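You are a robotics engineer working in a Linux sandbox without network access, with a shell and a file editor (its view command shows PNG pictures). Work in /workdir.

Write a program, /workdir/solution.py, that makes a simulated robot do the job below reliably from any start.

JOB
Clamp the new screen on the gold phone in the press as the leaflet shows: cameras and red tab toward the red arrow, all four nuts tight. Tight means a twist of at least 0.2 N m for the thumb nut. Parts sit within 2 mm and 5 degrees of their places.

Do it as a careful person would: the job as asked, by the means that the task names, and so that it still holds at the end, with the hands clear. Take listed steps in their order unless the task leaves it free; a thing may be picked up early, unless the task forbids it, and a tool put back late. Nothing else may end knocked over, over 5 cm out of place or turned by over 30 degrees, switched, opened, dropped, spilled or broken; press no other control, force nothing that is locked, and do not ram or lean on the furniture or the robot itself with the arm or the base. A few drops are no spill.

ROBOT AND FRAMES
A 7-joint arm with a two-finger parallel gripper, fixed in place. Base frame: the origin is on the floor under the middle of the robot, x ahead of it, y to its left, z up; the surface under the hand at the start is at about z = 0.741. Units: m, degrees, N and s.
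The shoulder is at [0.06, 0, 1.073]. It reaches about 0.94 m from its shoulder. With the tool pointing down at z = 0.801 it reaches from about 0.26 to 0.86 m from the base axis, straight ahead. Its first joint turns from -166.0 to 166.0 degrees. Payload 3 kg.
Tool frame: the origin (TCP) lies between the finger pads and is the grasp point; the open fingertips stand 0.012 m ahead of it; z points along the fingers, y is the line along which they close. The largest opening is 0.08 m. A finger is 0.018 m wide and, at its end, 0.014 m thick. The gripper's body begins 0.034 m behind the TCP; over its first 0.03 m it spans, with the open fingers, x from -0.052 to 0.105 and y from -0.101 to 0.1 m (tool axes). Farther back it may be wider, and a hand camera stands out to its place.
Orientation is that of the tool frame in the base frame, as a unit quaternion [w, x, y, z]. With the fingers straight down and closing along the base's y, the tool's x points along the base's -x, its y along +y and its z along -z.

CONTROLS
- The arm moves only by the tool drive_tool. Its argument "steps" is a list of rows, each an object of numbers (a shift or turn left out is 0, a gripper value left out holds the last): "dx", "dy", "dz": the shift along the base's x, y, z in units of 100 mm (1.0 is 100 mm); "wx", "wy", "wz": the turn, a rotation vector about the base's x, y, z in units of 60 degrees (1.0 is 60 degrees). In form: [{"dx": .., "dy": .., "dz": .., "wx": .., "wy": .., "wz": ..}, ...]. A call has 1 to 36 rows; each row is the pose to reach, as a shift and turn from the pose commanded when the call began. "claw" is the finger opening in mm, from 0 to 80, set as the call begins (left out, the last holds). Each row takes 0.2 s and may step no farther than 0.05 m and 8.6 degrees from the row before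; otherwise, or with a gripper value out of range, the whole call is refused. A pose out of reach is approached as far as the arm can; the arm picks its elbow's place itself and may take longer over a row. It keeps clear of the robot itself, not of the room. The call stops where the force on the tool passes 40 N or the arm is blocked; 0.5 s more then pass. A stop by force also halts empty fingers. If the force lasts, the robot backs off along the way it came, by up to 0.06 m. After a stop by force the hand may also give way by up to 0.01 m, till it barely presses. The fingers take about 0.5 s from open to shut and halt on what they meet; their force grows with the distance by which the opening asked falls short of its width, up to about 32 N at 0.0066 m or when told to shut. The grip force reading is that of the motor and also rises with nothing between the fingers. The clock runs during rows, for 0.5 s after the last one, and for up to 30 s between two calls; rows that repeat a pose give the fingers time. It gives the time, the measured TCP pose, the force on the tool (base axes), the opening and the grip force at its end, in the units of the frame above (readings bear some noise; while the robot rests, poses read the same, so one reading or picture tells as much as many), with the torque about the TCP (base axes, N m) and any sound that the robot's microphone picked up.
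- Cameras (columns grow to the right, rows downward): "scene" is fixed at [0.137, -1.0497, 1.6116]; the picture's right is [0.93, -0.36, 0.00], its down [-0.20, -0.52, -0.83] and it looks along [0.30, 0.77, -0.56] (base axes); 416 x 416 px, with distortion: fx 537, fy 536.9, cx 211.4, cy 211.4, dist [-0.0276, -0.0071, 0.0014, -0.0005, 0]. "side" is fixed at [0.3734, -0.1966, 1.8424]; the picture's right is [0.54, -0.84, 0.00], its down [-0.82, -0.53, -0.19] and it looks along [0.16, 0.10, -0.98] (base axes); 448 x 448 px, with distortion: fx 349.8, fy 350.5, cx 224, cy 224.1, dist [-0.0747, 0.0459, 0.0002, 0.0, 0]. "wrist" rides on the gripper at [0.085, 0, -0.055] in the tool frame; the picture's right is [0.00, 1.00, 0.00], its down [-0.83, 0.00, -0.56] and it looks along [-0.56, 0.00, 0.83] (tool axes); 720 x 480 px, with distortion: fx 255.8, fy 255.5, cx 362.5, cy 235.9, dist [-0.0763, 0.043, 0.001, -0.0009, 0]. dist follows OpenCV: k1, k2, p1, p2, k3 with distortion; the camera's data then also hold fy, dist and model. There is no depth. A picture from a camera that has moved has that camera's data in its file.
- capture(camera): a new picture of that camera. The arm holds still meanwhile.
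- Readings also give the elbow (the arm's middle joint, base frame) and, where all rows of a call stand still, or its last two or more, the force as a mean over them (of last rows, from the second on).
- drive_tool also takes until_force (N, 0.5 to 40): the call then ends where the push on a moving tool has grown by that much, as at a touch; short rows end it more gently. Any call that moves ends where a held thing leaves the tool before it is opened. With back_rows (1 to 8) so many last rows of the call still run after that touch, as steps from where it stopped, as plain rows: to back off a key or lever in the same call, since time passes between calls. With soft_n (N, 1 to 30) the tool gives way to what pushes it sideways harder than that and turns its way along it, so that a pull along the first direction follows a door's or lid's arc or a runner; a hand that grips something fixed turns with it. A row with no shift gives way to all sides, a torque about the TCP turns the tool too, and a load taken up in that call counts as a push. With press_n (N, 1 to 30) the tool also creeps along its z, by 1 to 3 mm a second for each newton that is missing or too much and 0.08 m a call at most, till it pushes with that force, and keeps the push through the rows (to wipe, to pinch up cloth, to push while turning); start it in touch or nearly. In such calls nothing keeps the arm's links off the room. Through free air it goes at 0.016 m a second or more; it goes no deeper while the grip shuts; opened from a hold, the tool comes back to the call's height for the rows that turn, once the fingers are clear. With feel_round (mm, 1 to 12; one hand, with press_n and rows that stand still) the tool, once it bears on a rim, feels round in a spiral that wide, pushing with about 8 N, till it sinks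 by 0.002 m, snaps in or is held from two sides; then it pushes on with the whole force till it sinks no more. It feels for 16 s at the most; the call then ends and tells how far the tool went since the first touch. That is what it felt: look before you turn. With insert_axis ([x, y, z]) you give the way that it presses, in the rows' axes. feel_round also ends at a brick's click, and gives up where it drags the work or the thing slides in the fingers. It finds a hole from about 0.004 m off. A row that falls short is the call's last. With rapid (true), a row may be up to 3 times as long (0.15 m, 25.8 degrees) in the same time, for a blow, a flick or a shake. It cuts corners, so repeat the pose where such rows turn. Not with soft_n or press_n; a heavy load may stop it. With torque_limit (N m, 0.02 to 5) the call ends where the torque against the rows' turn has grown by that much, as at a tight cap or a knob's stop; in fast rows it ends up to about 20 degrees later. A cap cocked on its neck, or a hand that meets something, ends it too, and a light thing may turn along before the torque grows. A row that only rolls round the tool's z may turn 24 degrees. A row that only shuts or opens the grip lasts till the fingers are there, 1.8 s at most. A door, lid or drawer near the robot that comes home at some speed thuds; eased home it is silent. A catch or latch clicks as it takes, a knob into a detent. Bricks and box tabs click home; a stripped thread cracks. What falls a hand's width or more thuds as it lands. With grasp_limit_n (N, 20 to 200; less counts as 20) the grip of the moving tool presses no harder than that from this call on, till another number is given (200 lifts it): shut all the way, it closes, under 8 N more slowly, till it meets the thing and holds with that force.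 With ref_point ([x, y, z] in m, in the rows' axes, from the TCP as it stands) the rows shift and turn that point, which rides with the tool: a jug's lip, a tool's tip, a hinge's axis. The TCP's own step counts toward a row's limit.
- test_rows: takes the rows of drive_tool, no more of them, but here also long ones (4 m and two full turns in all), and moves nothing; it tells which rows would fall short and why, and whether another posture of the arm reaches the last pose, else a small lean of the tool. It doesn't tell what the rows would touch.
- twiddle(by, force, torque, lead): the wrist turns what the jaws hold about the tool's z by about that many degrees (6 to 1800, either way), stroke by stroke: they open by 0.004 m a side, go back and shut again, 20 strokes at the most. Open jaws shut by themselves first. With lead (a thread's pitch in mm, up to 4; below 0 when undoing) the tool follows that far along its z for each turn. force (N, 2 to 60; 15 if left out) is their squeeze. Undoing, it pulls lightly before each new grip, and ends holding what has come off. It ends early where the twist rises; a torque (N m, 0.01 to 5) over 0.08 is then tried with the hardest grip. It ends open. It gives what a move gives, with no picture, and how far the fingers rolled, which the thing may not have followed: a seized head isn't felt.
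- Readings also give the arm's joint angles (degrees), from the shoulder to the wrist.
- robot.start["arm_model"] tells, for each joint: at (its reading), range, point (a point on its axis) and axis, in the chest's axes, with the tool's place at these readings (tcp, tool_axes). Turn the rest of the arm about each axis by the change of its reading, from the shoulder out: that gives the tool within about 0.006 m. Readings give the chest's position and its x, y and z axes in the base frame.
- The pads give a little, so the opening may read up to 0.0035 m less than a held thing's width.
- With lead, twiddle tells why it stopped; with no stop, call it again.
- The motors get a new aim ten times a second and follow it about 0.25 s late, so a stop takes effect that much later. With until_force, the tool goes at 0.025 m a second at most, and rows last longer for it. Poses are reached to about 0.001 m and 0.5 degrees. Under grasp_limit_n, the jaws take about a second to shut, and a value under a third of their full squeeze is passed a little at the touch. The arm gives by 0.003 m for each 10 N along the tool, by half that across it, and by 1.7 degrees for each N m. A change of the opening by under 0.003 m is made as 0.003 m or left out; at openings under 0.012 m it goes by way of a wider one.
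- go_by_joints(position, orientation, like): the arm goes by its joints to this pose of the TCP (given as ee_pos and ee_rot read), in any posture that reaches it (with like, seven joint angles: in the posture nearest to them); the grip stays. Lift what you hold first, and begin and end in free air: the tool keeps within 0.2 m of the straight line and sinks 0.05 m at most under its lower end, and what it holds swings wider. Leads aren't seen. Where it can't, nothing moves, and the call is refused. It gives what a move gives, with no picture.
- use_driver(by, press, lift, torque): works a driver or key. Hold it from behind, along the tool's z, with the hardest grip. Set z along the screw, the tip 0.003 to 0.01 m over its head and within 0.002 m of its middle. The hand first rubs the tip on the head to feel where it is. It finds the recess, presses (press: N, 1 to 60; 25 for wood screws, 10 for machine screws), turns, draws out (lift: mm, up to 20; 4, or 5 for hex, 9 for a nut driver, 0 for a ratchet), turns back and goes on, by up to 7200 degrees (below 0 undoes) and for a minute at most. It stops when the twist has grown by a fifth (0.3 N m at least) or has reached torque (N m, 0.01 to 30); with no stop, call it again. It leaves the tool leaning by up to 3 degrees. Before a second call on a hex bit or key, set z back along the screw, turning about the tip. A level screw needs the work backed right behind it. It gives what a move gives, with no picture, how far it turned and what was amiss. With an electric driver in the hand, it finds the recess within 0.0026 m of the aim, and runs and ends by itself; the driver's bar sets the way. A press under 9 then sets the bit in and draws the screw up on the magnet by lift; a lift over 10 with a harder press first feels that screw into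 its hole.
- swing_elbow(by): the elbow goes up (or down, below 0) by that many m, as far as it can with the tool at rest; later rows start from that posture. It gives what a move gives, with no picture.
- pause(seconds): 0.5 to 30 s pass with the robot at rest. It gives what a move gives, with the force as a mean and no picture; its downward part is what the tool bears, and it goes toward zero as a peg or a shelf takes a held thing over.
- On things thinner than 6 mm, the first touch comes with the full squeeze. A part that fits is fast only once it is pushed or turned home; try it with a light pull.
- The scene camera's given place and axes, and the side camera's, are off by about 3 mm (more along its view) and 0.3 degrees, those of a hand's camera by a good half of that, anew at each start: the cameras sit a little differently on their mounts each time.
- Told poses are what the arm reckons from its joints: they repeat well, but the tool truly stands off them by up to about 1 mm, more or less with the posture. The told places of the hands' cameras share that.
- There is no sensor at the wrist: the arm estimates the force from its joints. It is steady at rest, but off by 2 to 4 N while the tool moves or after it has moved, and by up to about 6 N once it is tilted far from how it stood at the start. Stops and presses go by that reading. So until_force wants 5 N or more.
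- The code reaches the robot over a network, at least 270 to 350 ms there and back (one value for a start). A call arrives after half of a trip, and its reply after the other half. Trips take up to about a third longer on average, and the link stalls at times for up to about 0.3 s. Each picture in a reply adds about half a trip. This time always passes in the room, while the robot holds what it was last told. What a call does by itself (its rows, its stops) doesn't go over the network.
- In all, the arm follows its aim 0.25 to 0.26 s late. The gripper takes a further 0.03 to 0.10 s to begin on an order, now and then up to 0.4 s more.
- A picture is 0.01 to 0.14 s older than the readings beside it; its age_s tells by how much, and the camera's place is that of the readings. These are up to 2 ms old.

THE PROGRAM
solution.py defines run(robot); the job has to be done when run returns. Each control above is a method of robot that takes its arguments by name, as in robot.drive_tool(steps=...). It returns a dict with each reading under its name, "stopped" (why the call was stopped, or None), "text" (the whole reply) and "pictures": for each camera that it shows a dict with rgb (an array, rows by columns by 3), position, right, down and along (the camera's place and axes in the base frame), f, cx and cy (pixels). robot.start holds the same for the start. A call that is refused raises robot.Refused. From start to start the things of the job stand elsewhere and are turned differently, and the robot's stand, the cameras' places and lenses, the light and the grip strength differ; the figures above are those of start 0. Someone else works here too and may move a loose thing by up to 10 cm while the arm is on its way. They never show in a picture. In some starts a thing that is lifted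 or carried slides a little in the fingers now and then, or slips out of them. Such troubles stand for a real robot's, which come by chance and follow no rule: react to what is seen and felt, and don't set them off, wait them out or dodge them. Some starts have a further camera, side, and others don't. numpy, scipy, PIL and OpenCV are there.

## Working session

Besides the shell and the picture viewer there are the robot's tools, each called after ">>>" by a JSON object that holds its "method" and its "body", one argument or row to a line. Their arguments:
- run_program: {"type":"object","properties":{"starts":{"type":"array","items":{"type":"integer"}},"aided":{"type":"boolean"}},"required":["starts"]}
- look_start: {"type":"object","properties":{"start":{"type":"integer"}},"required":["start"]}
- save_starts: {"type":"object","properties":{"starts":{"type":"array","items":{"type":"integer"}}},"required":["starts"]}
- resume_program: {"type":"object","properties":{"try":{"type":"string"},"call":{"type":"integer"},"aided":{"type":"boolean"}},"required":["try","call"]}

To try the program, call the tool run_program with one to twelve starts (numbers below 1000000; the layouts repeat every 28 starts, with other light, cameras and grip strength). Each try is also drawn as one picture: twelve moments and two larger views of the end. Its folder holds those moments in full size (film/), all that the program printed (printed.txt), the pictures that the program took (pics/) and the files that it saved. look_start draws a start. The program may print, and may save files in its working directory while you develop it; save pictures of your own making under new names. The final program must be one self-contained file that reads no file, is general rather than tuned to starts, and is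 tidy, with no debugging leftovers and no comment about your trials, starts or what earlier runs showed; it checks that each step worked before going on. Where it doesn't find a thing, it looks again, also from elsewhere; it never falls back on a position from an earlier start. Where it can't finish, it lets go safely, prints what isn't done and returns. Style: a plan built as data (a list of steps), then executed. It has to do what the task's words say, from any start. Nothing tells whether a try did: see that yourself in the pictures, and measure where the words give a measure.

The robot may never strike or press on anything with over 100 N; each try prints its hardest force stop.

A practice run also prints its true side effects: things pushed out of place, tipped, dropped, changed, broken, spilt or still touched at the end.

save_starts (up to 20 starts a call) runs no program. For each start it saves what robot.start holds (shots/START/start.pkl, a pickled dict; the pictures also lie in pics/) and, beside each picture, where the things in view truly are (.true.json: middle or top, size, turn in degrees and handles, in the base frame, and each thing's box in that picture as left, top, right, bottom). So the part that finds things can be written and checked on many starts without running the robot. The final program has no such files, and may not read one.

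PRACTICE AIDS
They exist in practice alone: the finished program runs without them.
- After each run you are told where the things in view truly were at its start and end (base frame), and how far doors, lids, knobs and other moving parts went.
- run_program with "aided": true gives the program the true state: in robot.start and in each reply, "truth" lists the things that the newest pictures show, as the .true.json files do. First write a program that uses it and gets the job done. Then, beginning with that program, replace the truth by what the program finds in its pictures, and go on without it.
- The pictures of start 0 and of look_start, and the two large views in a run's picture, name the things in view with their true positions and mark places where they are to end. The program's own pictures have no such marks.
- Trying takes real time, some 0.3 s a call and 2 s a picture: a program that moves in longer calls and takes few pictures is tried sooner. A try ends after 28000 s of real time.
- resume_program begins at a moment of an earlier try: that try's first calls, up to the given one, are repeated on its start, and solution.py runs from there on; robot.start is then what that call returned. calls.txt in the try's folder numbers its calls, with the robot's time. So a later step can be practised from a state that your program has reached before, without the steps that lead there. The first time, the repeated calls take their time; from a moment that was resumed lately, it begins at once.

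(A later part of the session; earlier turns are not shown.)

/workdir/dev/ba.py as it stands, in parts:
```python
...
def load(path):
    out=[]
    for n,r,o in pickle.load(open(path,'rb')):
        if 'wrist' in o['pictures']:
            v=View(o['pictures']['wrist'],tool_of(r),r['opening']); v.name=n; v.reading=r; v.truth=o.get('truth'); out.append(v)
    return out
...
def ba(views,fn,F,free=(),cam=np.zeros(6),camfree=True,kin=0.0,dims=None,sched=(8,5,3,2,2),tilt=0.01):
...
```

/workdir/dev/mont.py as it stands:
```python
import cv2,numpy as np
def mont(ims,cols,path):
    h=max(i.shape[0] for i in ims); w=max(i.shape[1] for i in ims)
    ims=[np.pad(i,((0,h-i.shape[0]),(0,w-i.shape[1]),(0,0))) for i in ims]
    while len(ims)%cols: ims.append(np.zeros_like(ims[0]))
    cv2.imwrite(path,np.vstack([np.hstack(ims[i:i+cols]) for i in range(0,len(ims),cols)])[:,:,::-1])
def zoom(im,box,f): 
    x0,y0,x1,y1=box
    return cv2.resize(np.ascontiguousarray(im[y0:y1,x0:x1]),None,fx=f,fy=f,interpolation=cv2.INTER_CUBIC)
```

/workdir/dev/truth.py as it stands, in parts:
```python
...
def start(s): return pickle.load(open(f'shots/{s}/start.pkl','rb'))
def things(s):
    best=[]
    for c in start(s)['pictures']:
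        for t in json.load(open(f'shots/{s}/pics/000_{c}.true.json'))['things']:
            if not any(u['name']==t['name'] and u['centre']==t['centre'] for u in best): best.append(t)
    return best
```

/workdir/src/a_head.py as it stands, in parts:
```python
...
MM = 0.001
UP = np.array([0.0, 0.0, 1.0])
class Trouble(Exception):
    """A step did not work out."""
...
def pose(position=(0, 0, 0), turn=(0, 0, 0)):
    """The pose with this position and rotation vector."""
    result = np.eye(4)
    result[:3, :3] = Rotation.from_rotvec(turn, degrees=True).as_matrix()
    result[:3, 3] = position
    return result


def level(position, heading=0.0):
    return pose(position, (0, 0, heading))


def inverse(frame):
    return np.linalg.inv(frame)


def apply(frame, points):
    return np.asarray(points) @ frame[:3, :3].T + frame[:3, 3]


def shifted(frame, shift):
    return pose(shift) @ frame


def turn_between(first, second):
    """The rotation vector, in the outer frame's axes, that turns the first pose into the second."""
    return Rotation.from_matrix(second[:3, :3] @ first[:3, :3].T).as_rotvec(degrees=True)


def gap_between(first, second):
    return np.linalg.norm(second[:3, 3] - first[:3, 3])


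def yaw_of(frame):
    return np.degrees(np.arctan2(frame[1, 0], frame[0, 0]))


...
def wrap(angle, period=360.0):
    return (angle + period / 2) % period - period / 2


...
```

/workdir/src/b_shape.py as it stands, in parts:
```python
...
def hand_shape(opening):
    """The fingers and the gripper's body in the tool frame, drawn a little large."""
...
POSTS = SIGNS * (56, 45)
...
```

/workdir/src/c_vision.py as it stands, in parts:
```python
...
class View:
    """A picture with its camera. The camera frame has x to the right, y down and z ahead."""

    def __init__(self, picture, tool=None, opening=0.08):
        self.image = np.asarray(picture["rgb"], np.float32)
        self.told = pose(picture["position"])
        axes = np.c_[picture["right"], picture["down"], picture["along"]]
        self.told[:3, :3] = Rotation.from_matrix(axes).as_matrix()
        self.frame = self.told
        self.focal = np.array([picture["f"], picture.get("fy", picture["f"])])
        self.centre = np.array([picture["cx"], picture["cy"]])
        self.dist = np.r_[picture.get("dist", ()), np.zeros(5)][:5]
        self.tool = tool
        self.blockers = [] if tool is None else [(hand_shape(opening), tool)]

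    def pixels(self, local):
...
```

View /workdir/view/a.png

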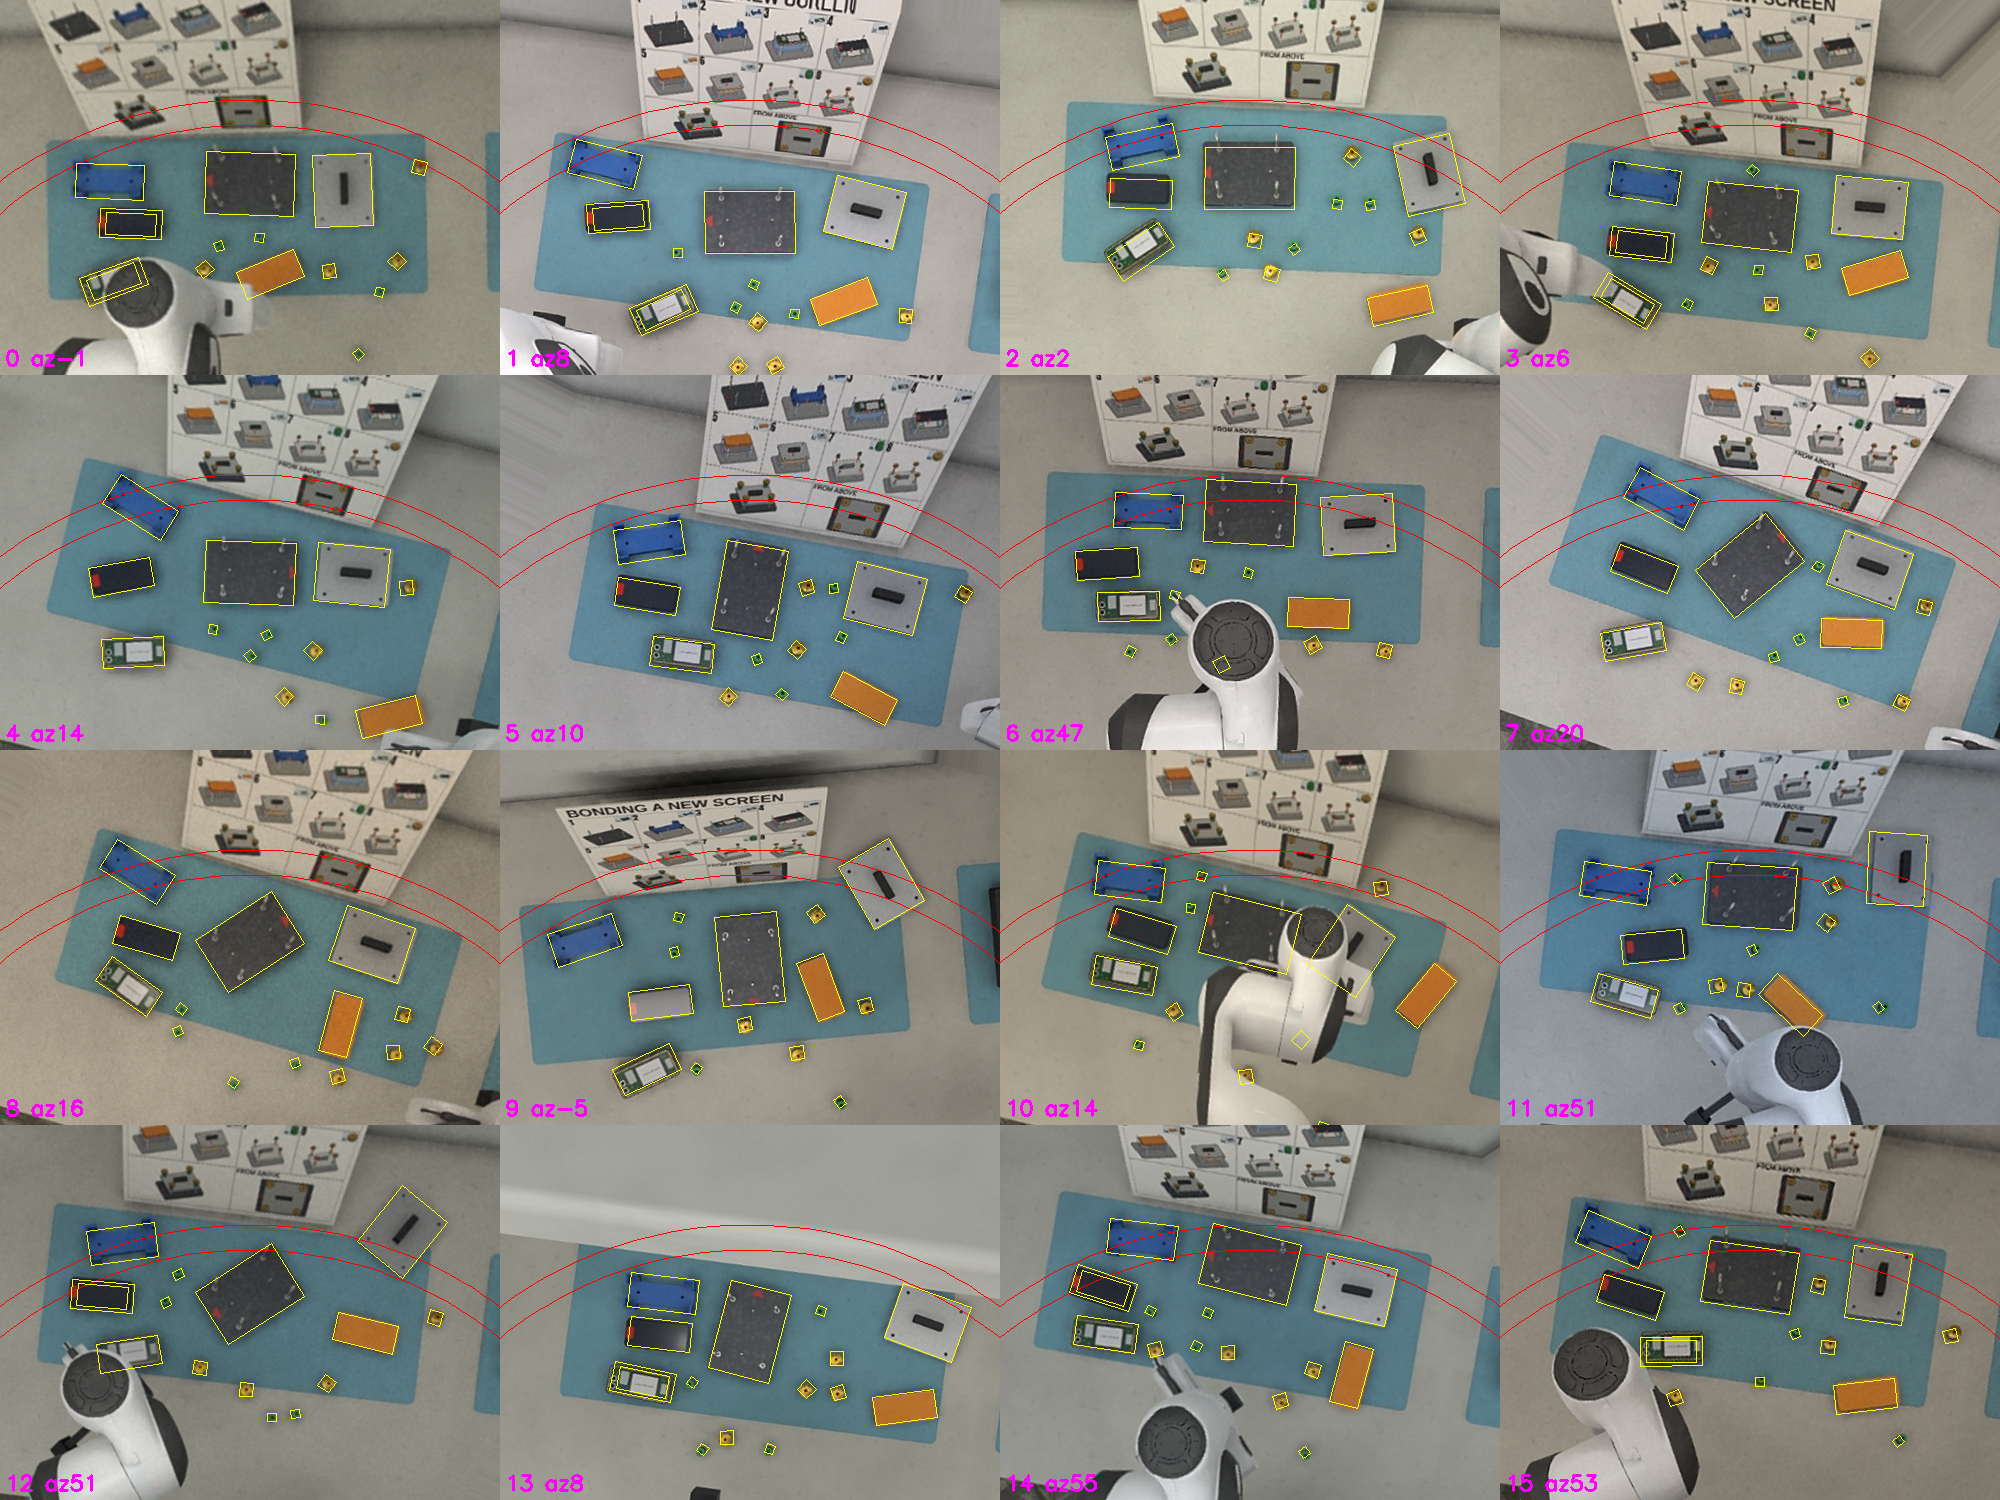

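View /workdir/view/b.png

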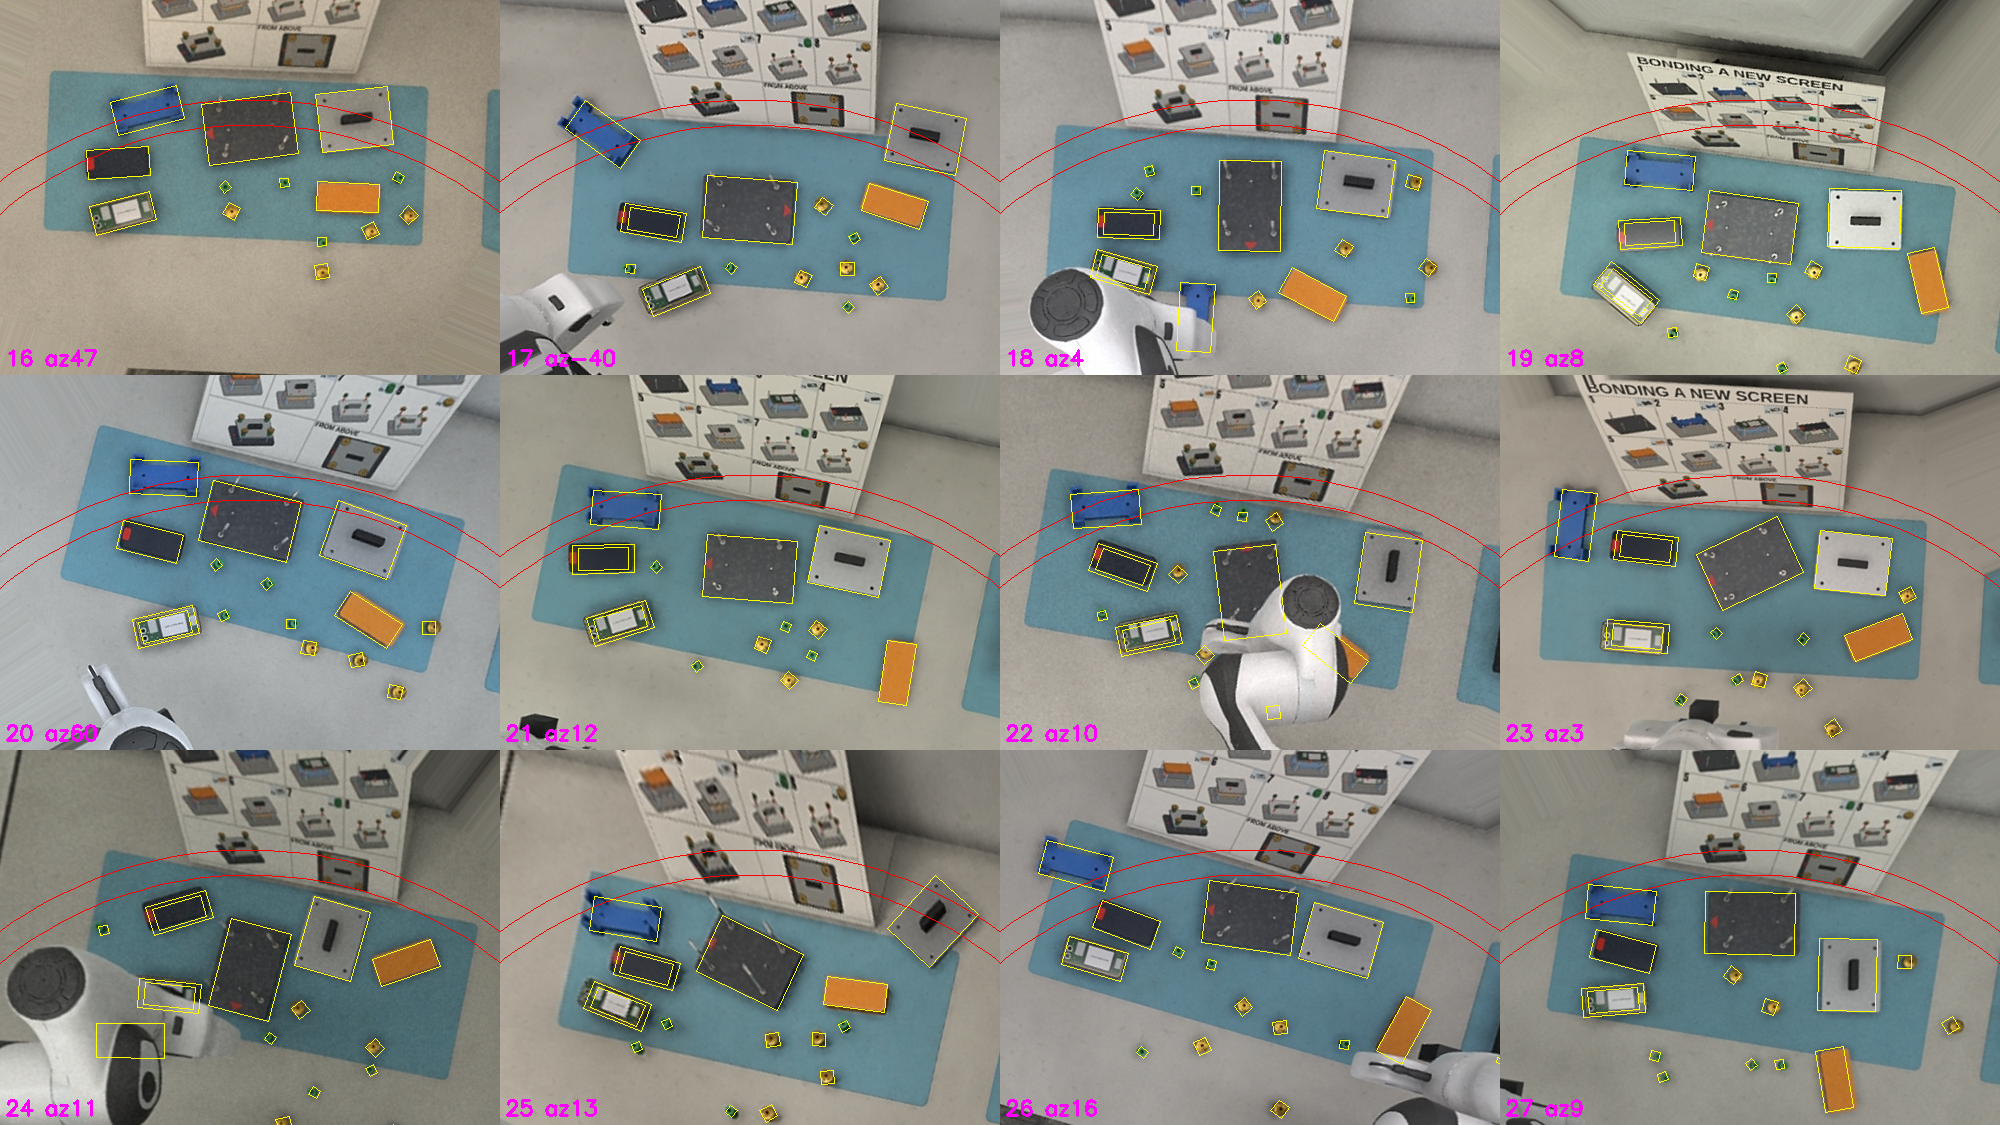

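```bash
cd /workdir && cat dev/e5.py | head -40; cat > dev/t6.py <<'E'
exec(open('dev/ba.py').read()); from truth import *
for s in range(28):
    T=things(s); o={}
    for t in T:
        k=KIND.get(t['name'],'x'); r=np.hypot(t['centre'][0]-.06,t['centre'][1]); o.setdefault(k,[]).append(r)
        if k=='base': pr=np.linalg.norm(apply(level(t['centre'],t['yaw']),np.c_[POSTS*MM,np.zeros(4)])[:,:2]-[.06,0],axis=1); b=t['centre']
    d=start(s); p=d['ee_pos']
    print(s,'posts',np.sort(pr)[2:].round(3),' '.join('%s %.3f'%(k,max(o[k])) for k in ('mould','phone','screen','pad','plate','buffer','nut')),'min %.2f'%min(min(v) for k,v in o.items() if k!='x'),'far %.2f'%max(np.hypot(t['centre'][0]-b[0],t['centre'][1]-b[1]) for t in T if t['name'] in KIND),'start r %.2f az %.0f z %.2f'%(np.hypot(p[0]-.06,p[1]),np.degrees(np.arctan2(p[1],p[0]-.06)),p[2]))
L=pickle.load(open('runs/007_start19/log.pkl','rb')); p=L[3][2]['pictures']['wrist']; print({k:v for k,v in p.items() if k!='rgb'}); print(L[3][1]['text'])
E
python3 dev/t6.py
```

```text
def run(robot):
    a=A(robot); a.say('start'); print(robot.start.keys())
    for i in range(3):
        a.last=robot.twiddle(by=1440,force=25,torque=0.3,lead=1.0); a.aim=tool_of(a.last); print(a.last['text']); a.cap('tw')
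        print([t for t in a.log[-1][2]['truth'] if t['centre'][2]>0.79])
    a.save()
0 posts [0.728 0.731] mould 0.741 phone 0.557 screen 0.646 pad 0.503 plate 0.694 buffer 0.575 nut 0.791 min 0.40 far 0.40 start r 0.39 az 1 z 1.02
1 posts [0.653 0.653] mould 0.777 phone 0.463 screen 0.669 pad 0.484 plate 0.666 buffer 0.563 nut 0.521 min 0.32 far 0.36 start r 0.44 az 48 z 1.03
2 posts [0.74  0.741] mould 0.786 phone 0.588 screen 0.697 pad 0.532 plate 0.786 buffer 0.682 nut 0.763 min 0.50 far 0.39 start r 0.43 az -44 z 1.02
3 posts [0.658 0.669] mould 0.714 phone 0.511 screen 0.601 pad 0.562 plate 0.678 buffer 0.709 nut 0.542 min 0.40 far 0.37 start r 0.50 az 35 z 1.03
4 posts [0.699 0.703] mould 0.815 phone 0.547 screen 0.694 pad 0.459 plate 0.681 buffer 0.546 nut 0.698 min 0.31 far 0.40 start r 0.40 az -24 z 1.10
5 posts [0.668 0.683] mould 0.743 phone 0.509 screen 0.641 pad 0.463 plate 0.660 buffer 0.645 nut 0.746 min 0.41 far 0.43 start r 0.44 az -37 z 1.07
6 posts [0.818 0.824] mould 0.804 phone 0.636 screen 0.730 pad 0.590 plate 0.781 buffer 0.654 nut 0.675 min 0.47 far 0.39 start r 0.45 az 51 z 1.08
7 posts [0.673 0.739] mould 0.822 phone 0.566 screen 0.695 pad 0.570 plate 0.703 buffer 0.680 nut 0.681 min 0.43 far 0.41 start r 0.43 az -26 z 1.03
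8 posts [0.677 0.734] mould 0.837 phone 0.626 screen 0.704 pad 0.533 plate 0.705 buffer 0.549 nut 0.604 min 0.39 far 0.42 start r 0.43 az -24 z 1.04
9 posts [0.685 0.693] mould 0.746 phone 0.459 screen 0.573 pad 0.593 plate 0.826 buffer 0.729 nut 0.734 min 0.39 far 0.34 start r 0.40 az -53 z 1.04
10 posts [0.716 0.742] mould 0.823 phone 0.649 screen 0.720 pad 0.659 plate 0.679 buffer 0.803 nut 0.816 min 0.33 far 0.41 start r 0.45 az 2 z 1.03
11 posts [0.8   0.807] mould 0.828 phone 0.612 screen 0.684 pad 0.546 plate 0.863 buffer 0.805 nut 0.795 min 0.55 far 0.34 start r 0.38 az 71 z 1.10
12 posts [0.723 0.78 ] mould 0.852 phone 0.639 screen 0.767 pad 0.675 plate 0.890 buffer 0.764 nut 0.761 min 0.47 far 0.37 start r 0.50 az 79 z 1.02
13 posts [0.682 0.703] mould 0.733 phone 0.577 screen 0.657 pad 0.576 plate 0.745 buffer 0.693 nut 0.608 min 0.40 far 0.36 start r 0.36 az 11 z 1.10
14 posts [0.804 0.83 ] mould 0.849 phone 0.694 screen 0.781 pad 0.586 plate 0.751 buffer 0.706 nut 0.630 min 0.41 far 0.39 start r 0.51 az 59 z 1.01
15 posts [0.784 0.799] mould 0.865 phone 0.617 screen 0.745 pad 0.557 plate 0.772 buffer 0.848 nut 0.745 min 0.51 far 0.44 start r 0.40 az 79 z 1.04
16 posts [0.831 0.845] mould 0.854 phone 0.673 screen 0.770 pad 0.684 plate 0.837 buffer 0.756 nut 0.696 min 0.53 far 0.36 start r 0.42 az 91 z 1.07
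17 posts [0.673 0.681] mould 0.835 phone 0.490 screen 0.635 pad 0.700 plate 0.847 buffer 0.611 nut 0.654 min 0.48 far 0.38 start r 0.40 az -13 z 1.02
18 posts [0.694 0.695] mould 0.429 phone 0.565 screen 0.649 pad 0.478 plate 0.714 buffer 0.736 nut 0.759 min 0.43 far 0.38 start r 0.36 az 24 z 1.00
19 posts [0.634 0.649] mould 0.732 phone 0.526 screen 0.617 pad 0.605 plate 0.654 buffer 0.496 nut 0.526 min 0.32 far 0.37 start r 0.42 az 59 z 1.02
20 posts [0.79  0.815] mould 0.861 phone 0.572 screen 0.743 pad 0.609 plate 0.754 buffer 0.674 nut 0.651 min 0.51 far 0.45 start r 0.44 az 95 z 1.07
21 posts [0.705 0.714] mould 0.819 phone 0.611 screen 0.742 pad 0.541 plate 0.705 buffer 0.691 nut 0.557 min 0.30 far 0.42 start r 0.44 az 47 z 1.04
22 posts [0.667 0.677] mould 0.833 phone 0.566 screen 0.712 pad 0.522 plate 0.712 buffer 0.782 nut 0.758 min 0.38 far 0.33 start r 0.43 az 15 z 1.00
23 posts [0.694 0.738] mould 0.827 phone 0.573 screen 0.733 pad 0.585 plate 0.705 buffer 0.538 nut 0.687 min 0.38 far 0.37 start r 0.43 az 5 z 1.03
24 posts [0.655 0.676] mould 0.526 phone 0.581 screen 0.738 pad 0.698 plate 0.692 buffer 0.749 nut 0.540 min 0.31 far 0.44 start r 0.43 az 13 z 1.05
25 posts [0.644 0.689] mould 0.754 phone 0.598 screen 0.647 pad 0.599 plate 0.796 buffer 0.532 nut 0.491 min 0.33 far 0.38 start r 0.52 az 51 z 1.04
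26 posts [0.753 0.768] mould 0.889 phone 0.704 screen 0.743 pad 0.578 plate 0.693 buffer 0.660 nut 0.537 min 0.34 far 0.39 start r 0.43 az -2 z 1.03
27 posts [0.749 0.751] mould 0.784 phone 0.613 screen 0.695 pad 0.426 plate 0.630 buffer 0.478 nut 0.699 min 0.42 far 0.45 start r 0.53 az 58 z 1.09
{'position': array([0.588 , 0.0818, 0.9534]), 'right': array([ 0.0019,  1.    , -0.0014]), 'down': array([ 0.969 , -0.0015,  0.2473]), 'along': array([ 0.2473, -0.0018, -0.969 ]), 'f': 255.8, 'cx': 362.5, 'cy': 235.9, 'fy': 255.5, 'dist': array([-0.0763,  0.043 ,  0.001 , -0.0009,  0.    ]), 'model': 'radial', 'age_s': 0.043}
time: 11.9
ee_pos: [0.6486, 0.0815, 0.8728]
ee_rot: [-0.173, 0.002, 0.985, -0.001]
ft_force: [0.2, 1.8, 0.9]
moment: [-0.09, -0.06, 0.0]
opening: 0.0801
grip_force: 0.0
joint angles: [9.2, 33.0, -2.3, 99.2, 3.9, 67.7, 5.1]
elbow: [0.2989, 0.0348, 1.2929]
joints allow a turn about the tool's z of: [140.0, -250.0]
chest position: [0.0002, -0.0, 1.0729]
chest axes: [[1.0, 0.0, 0.0], [0.0, 1.0, 0.0], [0.0, 0.0, 1.0]]
```

```bash
cd /workdir && cat > src/d_arm.py <<'E'
# ---------------------------------------------------------------------------------------------
# The arm
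# ---------------------------------------------------------------------------------------------

SHOULDER = np.array([0.06, 0.0, 1.073])
DOWN = pose(turn=(0, 180, 0))
FULL_STRETCH = 0.712        # from the shoulder to the wrist, with a little to spare
MIDDLE_TWIST = 45           # the hand's heading against the arm's, with the last joint centred
FIRM, GENTLE = 200, 20      # limits of the grip force


def azimuth(point):
    return np.degrees(np.arctan2(point[1] - SHOULDER[1], point[0] - SHOULDER[0]))


def radius(point):
    return np.hypot(point[0] - SHOULDER[0], point[1] - SHOULDER[1])


def polar(angle, distance, height):
    return apply(level([*SHOULDER[:2], height], angle), [distance, 0, 0])


def hand(position, heading, lean=0.0, roll=0.0):
    """A downward tool pose. The camera looks along the heading; a lean swings the tips that way."""
    return level(position, heading) @ pose(turn=(0, -lean, 0)) @ pose(turn=(roll, 0, 0)) @ DOWN


def twist(tool):
    """How far the last joint is from the middle of its range."""
    return wrap(yaw_of(tool @ DOWN) - azimuth(tool[:3, 3]) - MIDDLE_TWIST)


def stretch(tool):
    """The distance from the shoulder to the wrist at this tool pose."""
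    offset = apply(inverse(tool), SHOULDER) + (0, 0, 0.207)
    return np.hypot(np.hypot(offset[0], offset[1]) - 0.088, offset[2])


def in_reach(tool):
    return stretch(tool) < FULL_STRETCH and radius(tool[:3, 3]) > 0.24 and abs(twist(tool)) < 150


def route(start, goal, step):
    """Poses that lead round the shoulder to the goal, turning the way that the wrist can."""
    def numbers(tool):
        point, upright = tool[:3, 3], tool @ DOWN
        _, pitch, roll = Rotation.from_matrix(upright[:3, :3]).as_euler("ZYX", degrees=True)
        return np.array([azimuth(point), radius(point), point[2], twist(tool), -pitch, roll])

    first, change = numbers(start), numbers(goal) - numbers(start)
    arc = np.radians(change[0]) * (first[1] + max(change[1], 0))
    turn = np.hypot(abs(change[0] + change[3]) + abs(change[5]), change[4])
    count = int(max(1, np.ceil(np.hypot(arc, np.hypot(*change[1:3])) / step), np.ceil(turn / 8)))
    states = first + np.outer(np.arange(1, count + 1) / count, change)
    return [hand(polar(*state[:3]), state[0] + state[3] + MIDDLE_TWIST, *state[4:])
            for state in states]


class Arm:
    """Moves are made from the measured pose, so that errors do not add up."""

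    def __init__(self, robot):
        self.robot = robot
        self.note(robot.start)
        self.mount = inverse(self.tool) @ View(robot.start["pictures"]["wrist"]).told
        self.correction = np.eye(4)

    def note(self, reply):
        w, x, y, z = reply["ee_rot"]
        self.tool = pose(reply["ee_pos"], Rotation.from_quat([x, y, z, w]).as_rotvec(degrees=True))
        self.opening, self.stopped = reply["opening"], reply["stopped"]

    def follow(self, poses, **options):
        rows = []
        for frame in poses:
            shift, turn = frame[:3, 3] - self.tool[:3, 3], turn_between(self.tool, frame)
            values = map(float, np.r_[shift / 0.1, turn / 60])
            rows.append(dict(zip(("dx", "dy", "dz", "wx", "wy", "wz"), values)))
        self.note(self.robot.drive_tool(steps=rows, **options))

    def move(self, goal, step=0.04, **options):
        """Go to the goal through free air."""
        for _ in range(5):
            poses = route(self.tool, goal, step)
            self.follow((poses + poses[-1:])[:20], **options)
            if self.stopped:
                raise Trouble(f"the arm was stopped ({self.stopped})")
            turn = np.linalg.norm(turn_between(self.tool, goal))
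            if gap_between(self.tool, goal) < 2 * MM and turn < 1.5:
                return
        raise Trouble("the arm does not reach a pose")

    def lift(self, height, step=0.02):
        self.move(shifted(self.tool, height * UP), step)

    def sink(self, depth, force):
        """Go straight down until something pushes back. Returns whether it did."""
        count = int(np.clip(depth / (3 * MM), 1, 30))
        self.follow([shifted(self.tool, -depth * row / count * UP) for row in range(1, count + 1)],
                    until_force=force)
        return bool(self.stopped)

    def open(self, width):
        self.follow([self.tool], claw=min(80.0, width / MM))

    def shut(self, force):
        self.follow([self.tool], claw=0, grasp_limit_n=force)

    def look(self):
        """A wrist picture. Its axes are told more finely than those of the tool."""
        view = View(self.robot.capture(camera="wrist")["pictures"]["wrist"])
        self.tool[:3, :3] = view.told[:3, :3] @ self.mount[:3, :3].T
        view.told = self.tool @ self.mount
        view.frame = view.told @ self.correction
        view.blockers = [(hand_shape(self.opening), self.tool.copy())]
        return view


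E
python3 - <<'E'
import re
s=open('/workdir/src/c_vision.py').read()
s=s.replace("def __init__(self, picture, tool=None, opening=0.08):","def __init__(self, picture):")
s=s.replace("""        self.tool = tool
        self.blockers = [] if tool is None else [(hand_shape(opening), tool)]
""","""        self.blockers = []
""")
open('/workdir/src/c_vision.py','w').write(s)
E
cat > dev/e7.py <<'E'
import pickle
class Rec:
    def __init__(s,r): s.r=r; s.start=r.start; s.last=r.start; s.log=[]; s.tag=''
    def drive_tool(s,**k): s.last=s.r.drive_tool(**k); return s.last
    def capture(s,**k): o=s.r.capture(**k); s.log.append((s.tag,s.last,o)); return o
def run(robot):
    R=Rec(robot); a=Arm(R); T=robot.start['truth']
    b=np.array([t for t in T if t['name']=='press base'][0]['centre']); az=azimuth(b)
    R.tag='start'; a.look()
    def at(tag,d,r,z,tw,lean):
        a.move(hand(polar(az+d,r,z),az+d+tw,lean)); R.tag=tag; a.look()
    for d in (25,0,-25): at('near',d,.37,1.0,0,0)
    for d in (-22,0,22): at('far',d,.62,1.0,0,10)
    for d in (2.5,-2.5): at('leaf',d,.58,1.0,0,35)
    r=min(radius(b)-.03,.70)
    for tw,lean in ((-80,0),(-80,20),(0,0),(0,-20),(80,0)): at('cal',0,r,.885,tw,lean)
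    print(R.last['time'],[t for t in R.log[7][2]['truth'] if t['name']=='leaflet'])
    pickle.dump((robot.start,R.log),open('log.pkl','wb'))
E
cat src/a_head.py src/b_shape.py src/c_vision.py src/d_arm.py dev/e7.py > solution.py
```

```text
(no output)
```

>>> {"method": "run_program", "body": {
  "starts": [37,43],
  "aided": true
}}

```text
start 37: the program ran to its end; ended at 38 s after 27 calls; force stops 0; side effects: none; picture: runs/010_start37/film.png
truly, at the start (base frame, m): press base middle [0.689, -0.058, 0.78], turned 0.0 degrees; phone mould middle [0.757, 0.267, 0.755], turned -77.0 degrees; opened gold phone middle [0.488, 0.167, 0.759], turned -70.0 degrees; new screen middle [0.619, 0.128, 0.757], turned -88.0 degrees; pressure pad middle [0.62, -0.194, 0.747], turned 15.0 degrees; pressure plate middle [0.815, -0.334, 0.755], turned -155.0 degrees; rubber buffer middle [0.785, 0.076, 0.75], turned 160.0 degrees; rubber buffer middle [0.481, 0.068, 0.748], turned -133.0 degrees; rubber buffer middle [0.717, 0.091, 0.75], turned -82.0 degrees; rubber buffer middle [0.388, -0.211, 0.748], turned -151.0 degrees; thumb nut middle [0.767, -0.198, 0.749], turned 120.0 degrees; thumb nut middle [0.575, -0.28, 0.749], turned 9.0 degrees; thumb nut middle [0.56, -0.036, 0.749], turned 95.0 degrees; thumb nut middle [0.493, -0.135, 0.747], turned -88.0 degrees
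truly, at the end (base frame, m): press base middle [0.689, -0.058, 0.78], turned 0.0 degrees; phone mould middle [0.757, 0.267, 0.755], turned -77.0 degrees; opened gold phone middle [0.488, 0.167, 0.759], turned -70.0 degrees; new screen middle [0.619, 0.128, 0.757], turned -88.0 degrees; pressure pad middle [0.62, -0.194, 0.747], turned 15.0 degrees; pressure plate middle [0.815, -0.334, 0.755], turned -155.0 degrees; rubber buffer middle [0.785, 0.076, 0.75], turned 160.0 degrees; rubber buffer middle [0.481, 0.068, 0.748], turned -133.0 degrees; rubber buffer middle [0.717, 0.091, 0.75], turned -82.0 degrees; rubber buffer middle [0.388, -0.211, 0.748], turned -151.0 degrees; thumb nut middle [0.767, -0.198, 0.749], turned 120.0 degrees; thumb nut middle [0.575, -0.28, 0.749], turned 9.0 degrees; thumb nut middle [0.56, -0.036, 0.749], turned 95.0 degrees; thumb nut middle [0.493, -0.135, 0.747], turned -88.0 degrees; screen rest middle [0.619, 0.128, 0.749], turned -88.0 degrees; leaflet middle [0.936, 0.005, 0.873], turned -91.0 degrees
37.7 [{'name': 'leaflet', 'centre': [0.936, 0.005, 0.873], 'size': [0.42, 0.193, 0.265], 'yaw': -91.0, 'tilt': 0, 'foot_top_z': [0.74, 1.005]}]

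start 43: the program ran to its end; ended at 37 s after 27 calls; force stops 0; side effects: none; picture: runs/010_start43/film.png
truly, at the start (base frame, m): press base middle [0.504, 0.598, 0.78], turned -45.0 degrees; phone mould middle [0.331, 0.822, 0.755], turned 121.0 degrees; opened gold phone middle [0.29, 0.573, 0.76], turned -36.0 degrees; new screen middle [0.289, 0.709, 0.757], turned -54.0 degrees; pressure pad middle [0.548, 0.269, 0.747], turned 150.0 degrees; pressure plate middle [0.7, 0.432, 0.755], turned -135.0 degrees; rubber buffer middle [0.395, 0.418, 0.75], turned 55.0 degrees; rubber buffer middle [0.509, 0.452, 0.75], turned -18.0 degrees; rubber buffer middle [0.446, 0.754, 0.75], turned 87.0 degrees; rubber buffer middle [0.547, 0.157, 0.748], turned -177.0 degrees; thumb nut middle [0.756, 0.264, 0.747], turned 155.0 degrees; thumb nut middle [0.546, 0.393, 0.749], turned -40.0 degrees; thumb nut middle [0.239, 0.494, 0.747], turned -16.0 degrees; thumb nut middle [0.603, 0.502, 0.749], turned 42.0 degrees; phone rest middle [0.29, 0.573, 0.749], turned -36.0 degrees
truly, at the end (base frame, m): press base middle [0.504, 0.598, 0.78], turned -45.0 degrees; phone mould middle [0.331, 0.822, 0.755], turned 121.0 degrees; opened gold phone middle [0.29, 0.573, 0.76], turned -36.0 degrees; new screen middle [0.289, 0.709, 0.757], turned -54.0 degrees; pressure pad middle [0.548, 0.269, 0.747], turned 150.0 degrees; pressure plate middle [0.7, 0.432, 0.755], turned -135.0 degrees; rubber buffer middle [0.395, 0.418, 0.75], turned 55.0 degrees; rubber buffer middle [0.509, 0.452, 0.75], turned -18.0 degrees; rubber buffer middle [0.446, 0.754, 0.75], turned 87.0 degrees; rubber buffer middle [0.547, 0.157, 0.748], turned -177.0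 degrees; thumb nut middle [0.756, 0.264, 0.747], turned 155.0 degrees; thumb nut middle [0.546, 0.393, 0.749], turned -40.0 degrees; thumb nut middle [0.239, 0.494, 0.747], turned -16.0 degrees; thumb nut middle [0.603, 0.502, 0.749], turned 42.0 degrees; phone rest middle [0.29, 0.573, 0.749], turned -36.0 degrees; leaflet middle [0.642, 0.763, 0.873], turned -45.0 degrees
36.6 []
```

```bash
cd /workdir && cat > dev/t7.py <<'E'
import sys,pickle; sys.path.insert(0,'dev')
from mont import *
st,L=pickle.load(open(sys.argv[1]+'/log.pkl','rb'))
mont([cv2.resize(o['pictures']['wrist']['rgb'],None,fx=.66,fy=.66,interpolation=cv2.INTER_AREA) for n,r,o in L[:12]],4,'view/a.png')
E
python3 dev/t7.py runs/010_start37; ls -la runs/010_start37
```

```text
total 17376
drwxr-xr-x  4 agent agent     4096 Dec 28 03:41 .
drwxr-xr-x 11 agent agent     4096 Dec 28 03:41 ..
-rw-r--r--  1 agent agent      509 Jan  1  1970 calls.txt
drwxr-xr-x  2 agent agent     4096 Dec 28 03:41 film
-rw-r--r--  1 agent agent   979318 Jan  1  1970 film.png
-rw-r--r--  1 agent agent 16758687 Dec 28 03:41 log.pkl
drwxr-xr-x  2 agent agent     4096 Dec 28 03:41 pics
-rw-r--r--  1 agent agent      144 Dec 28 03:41 printed.txt
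-rw-r--r--  1 agent agent    21510 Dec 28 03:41 solution.py
```

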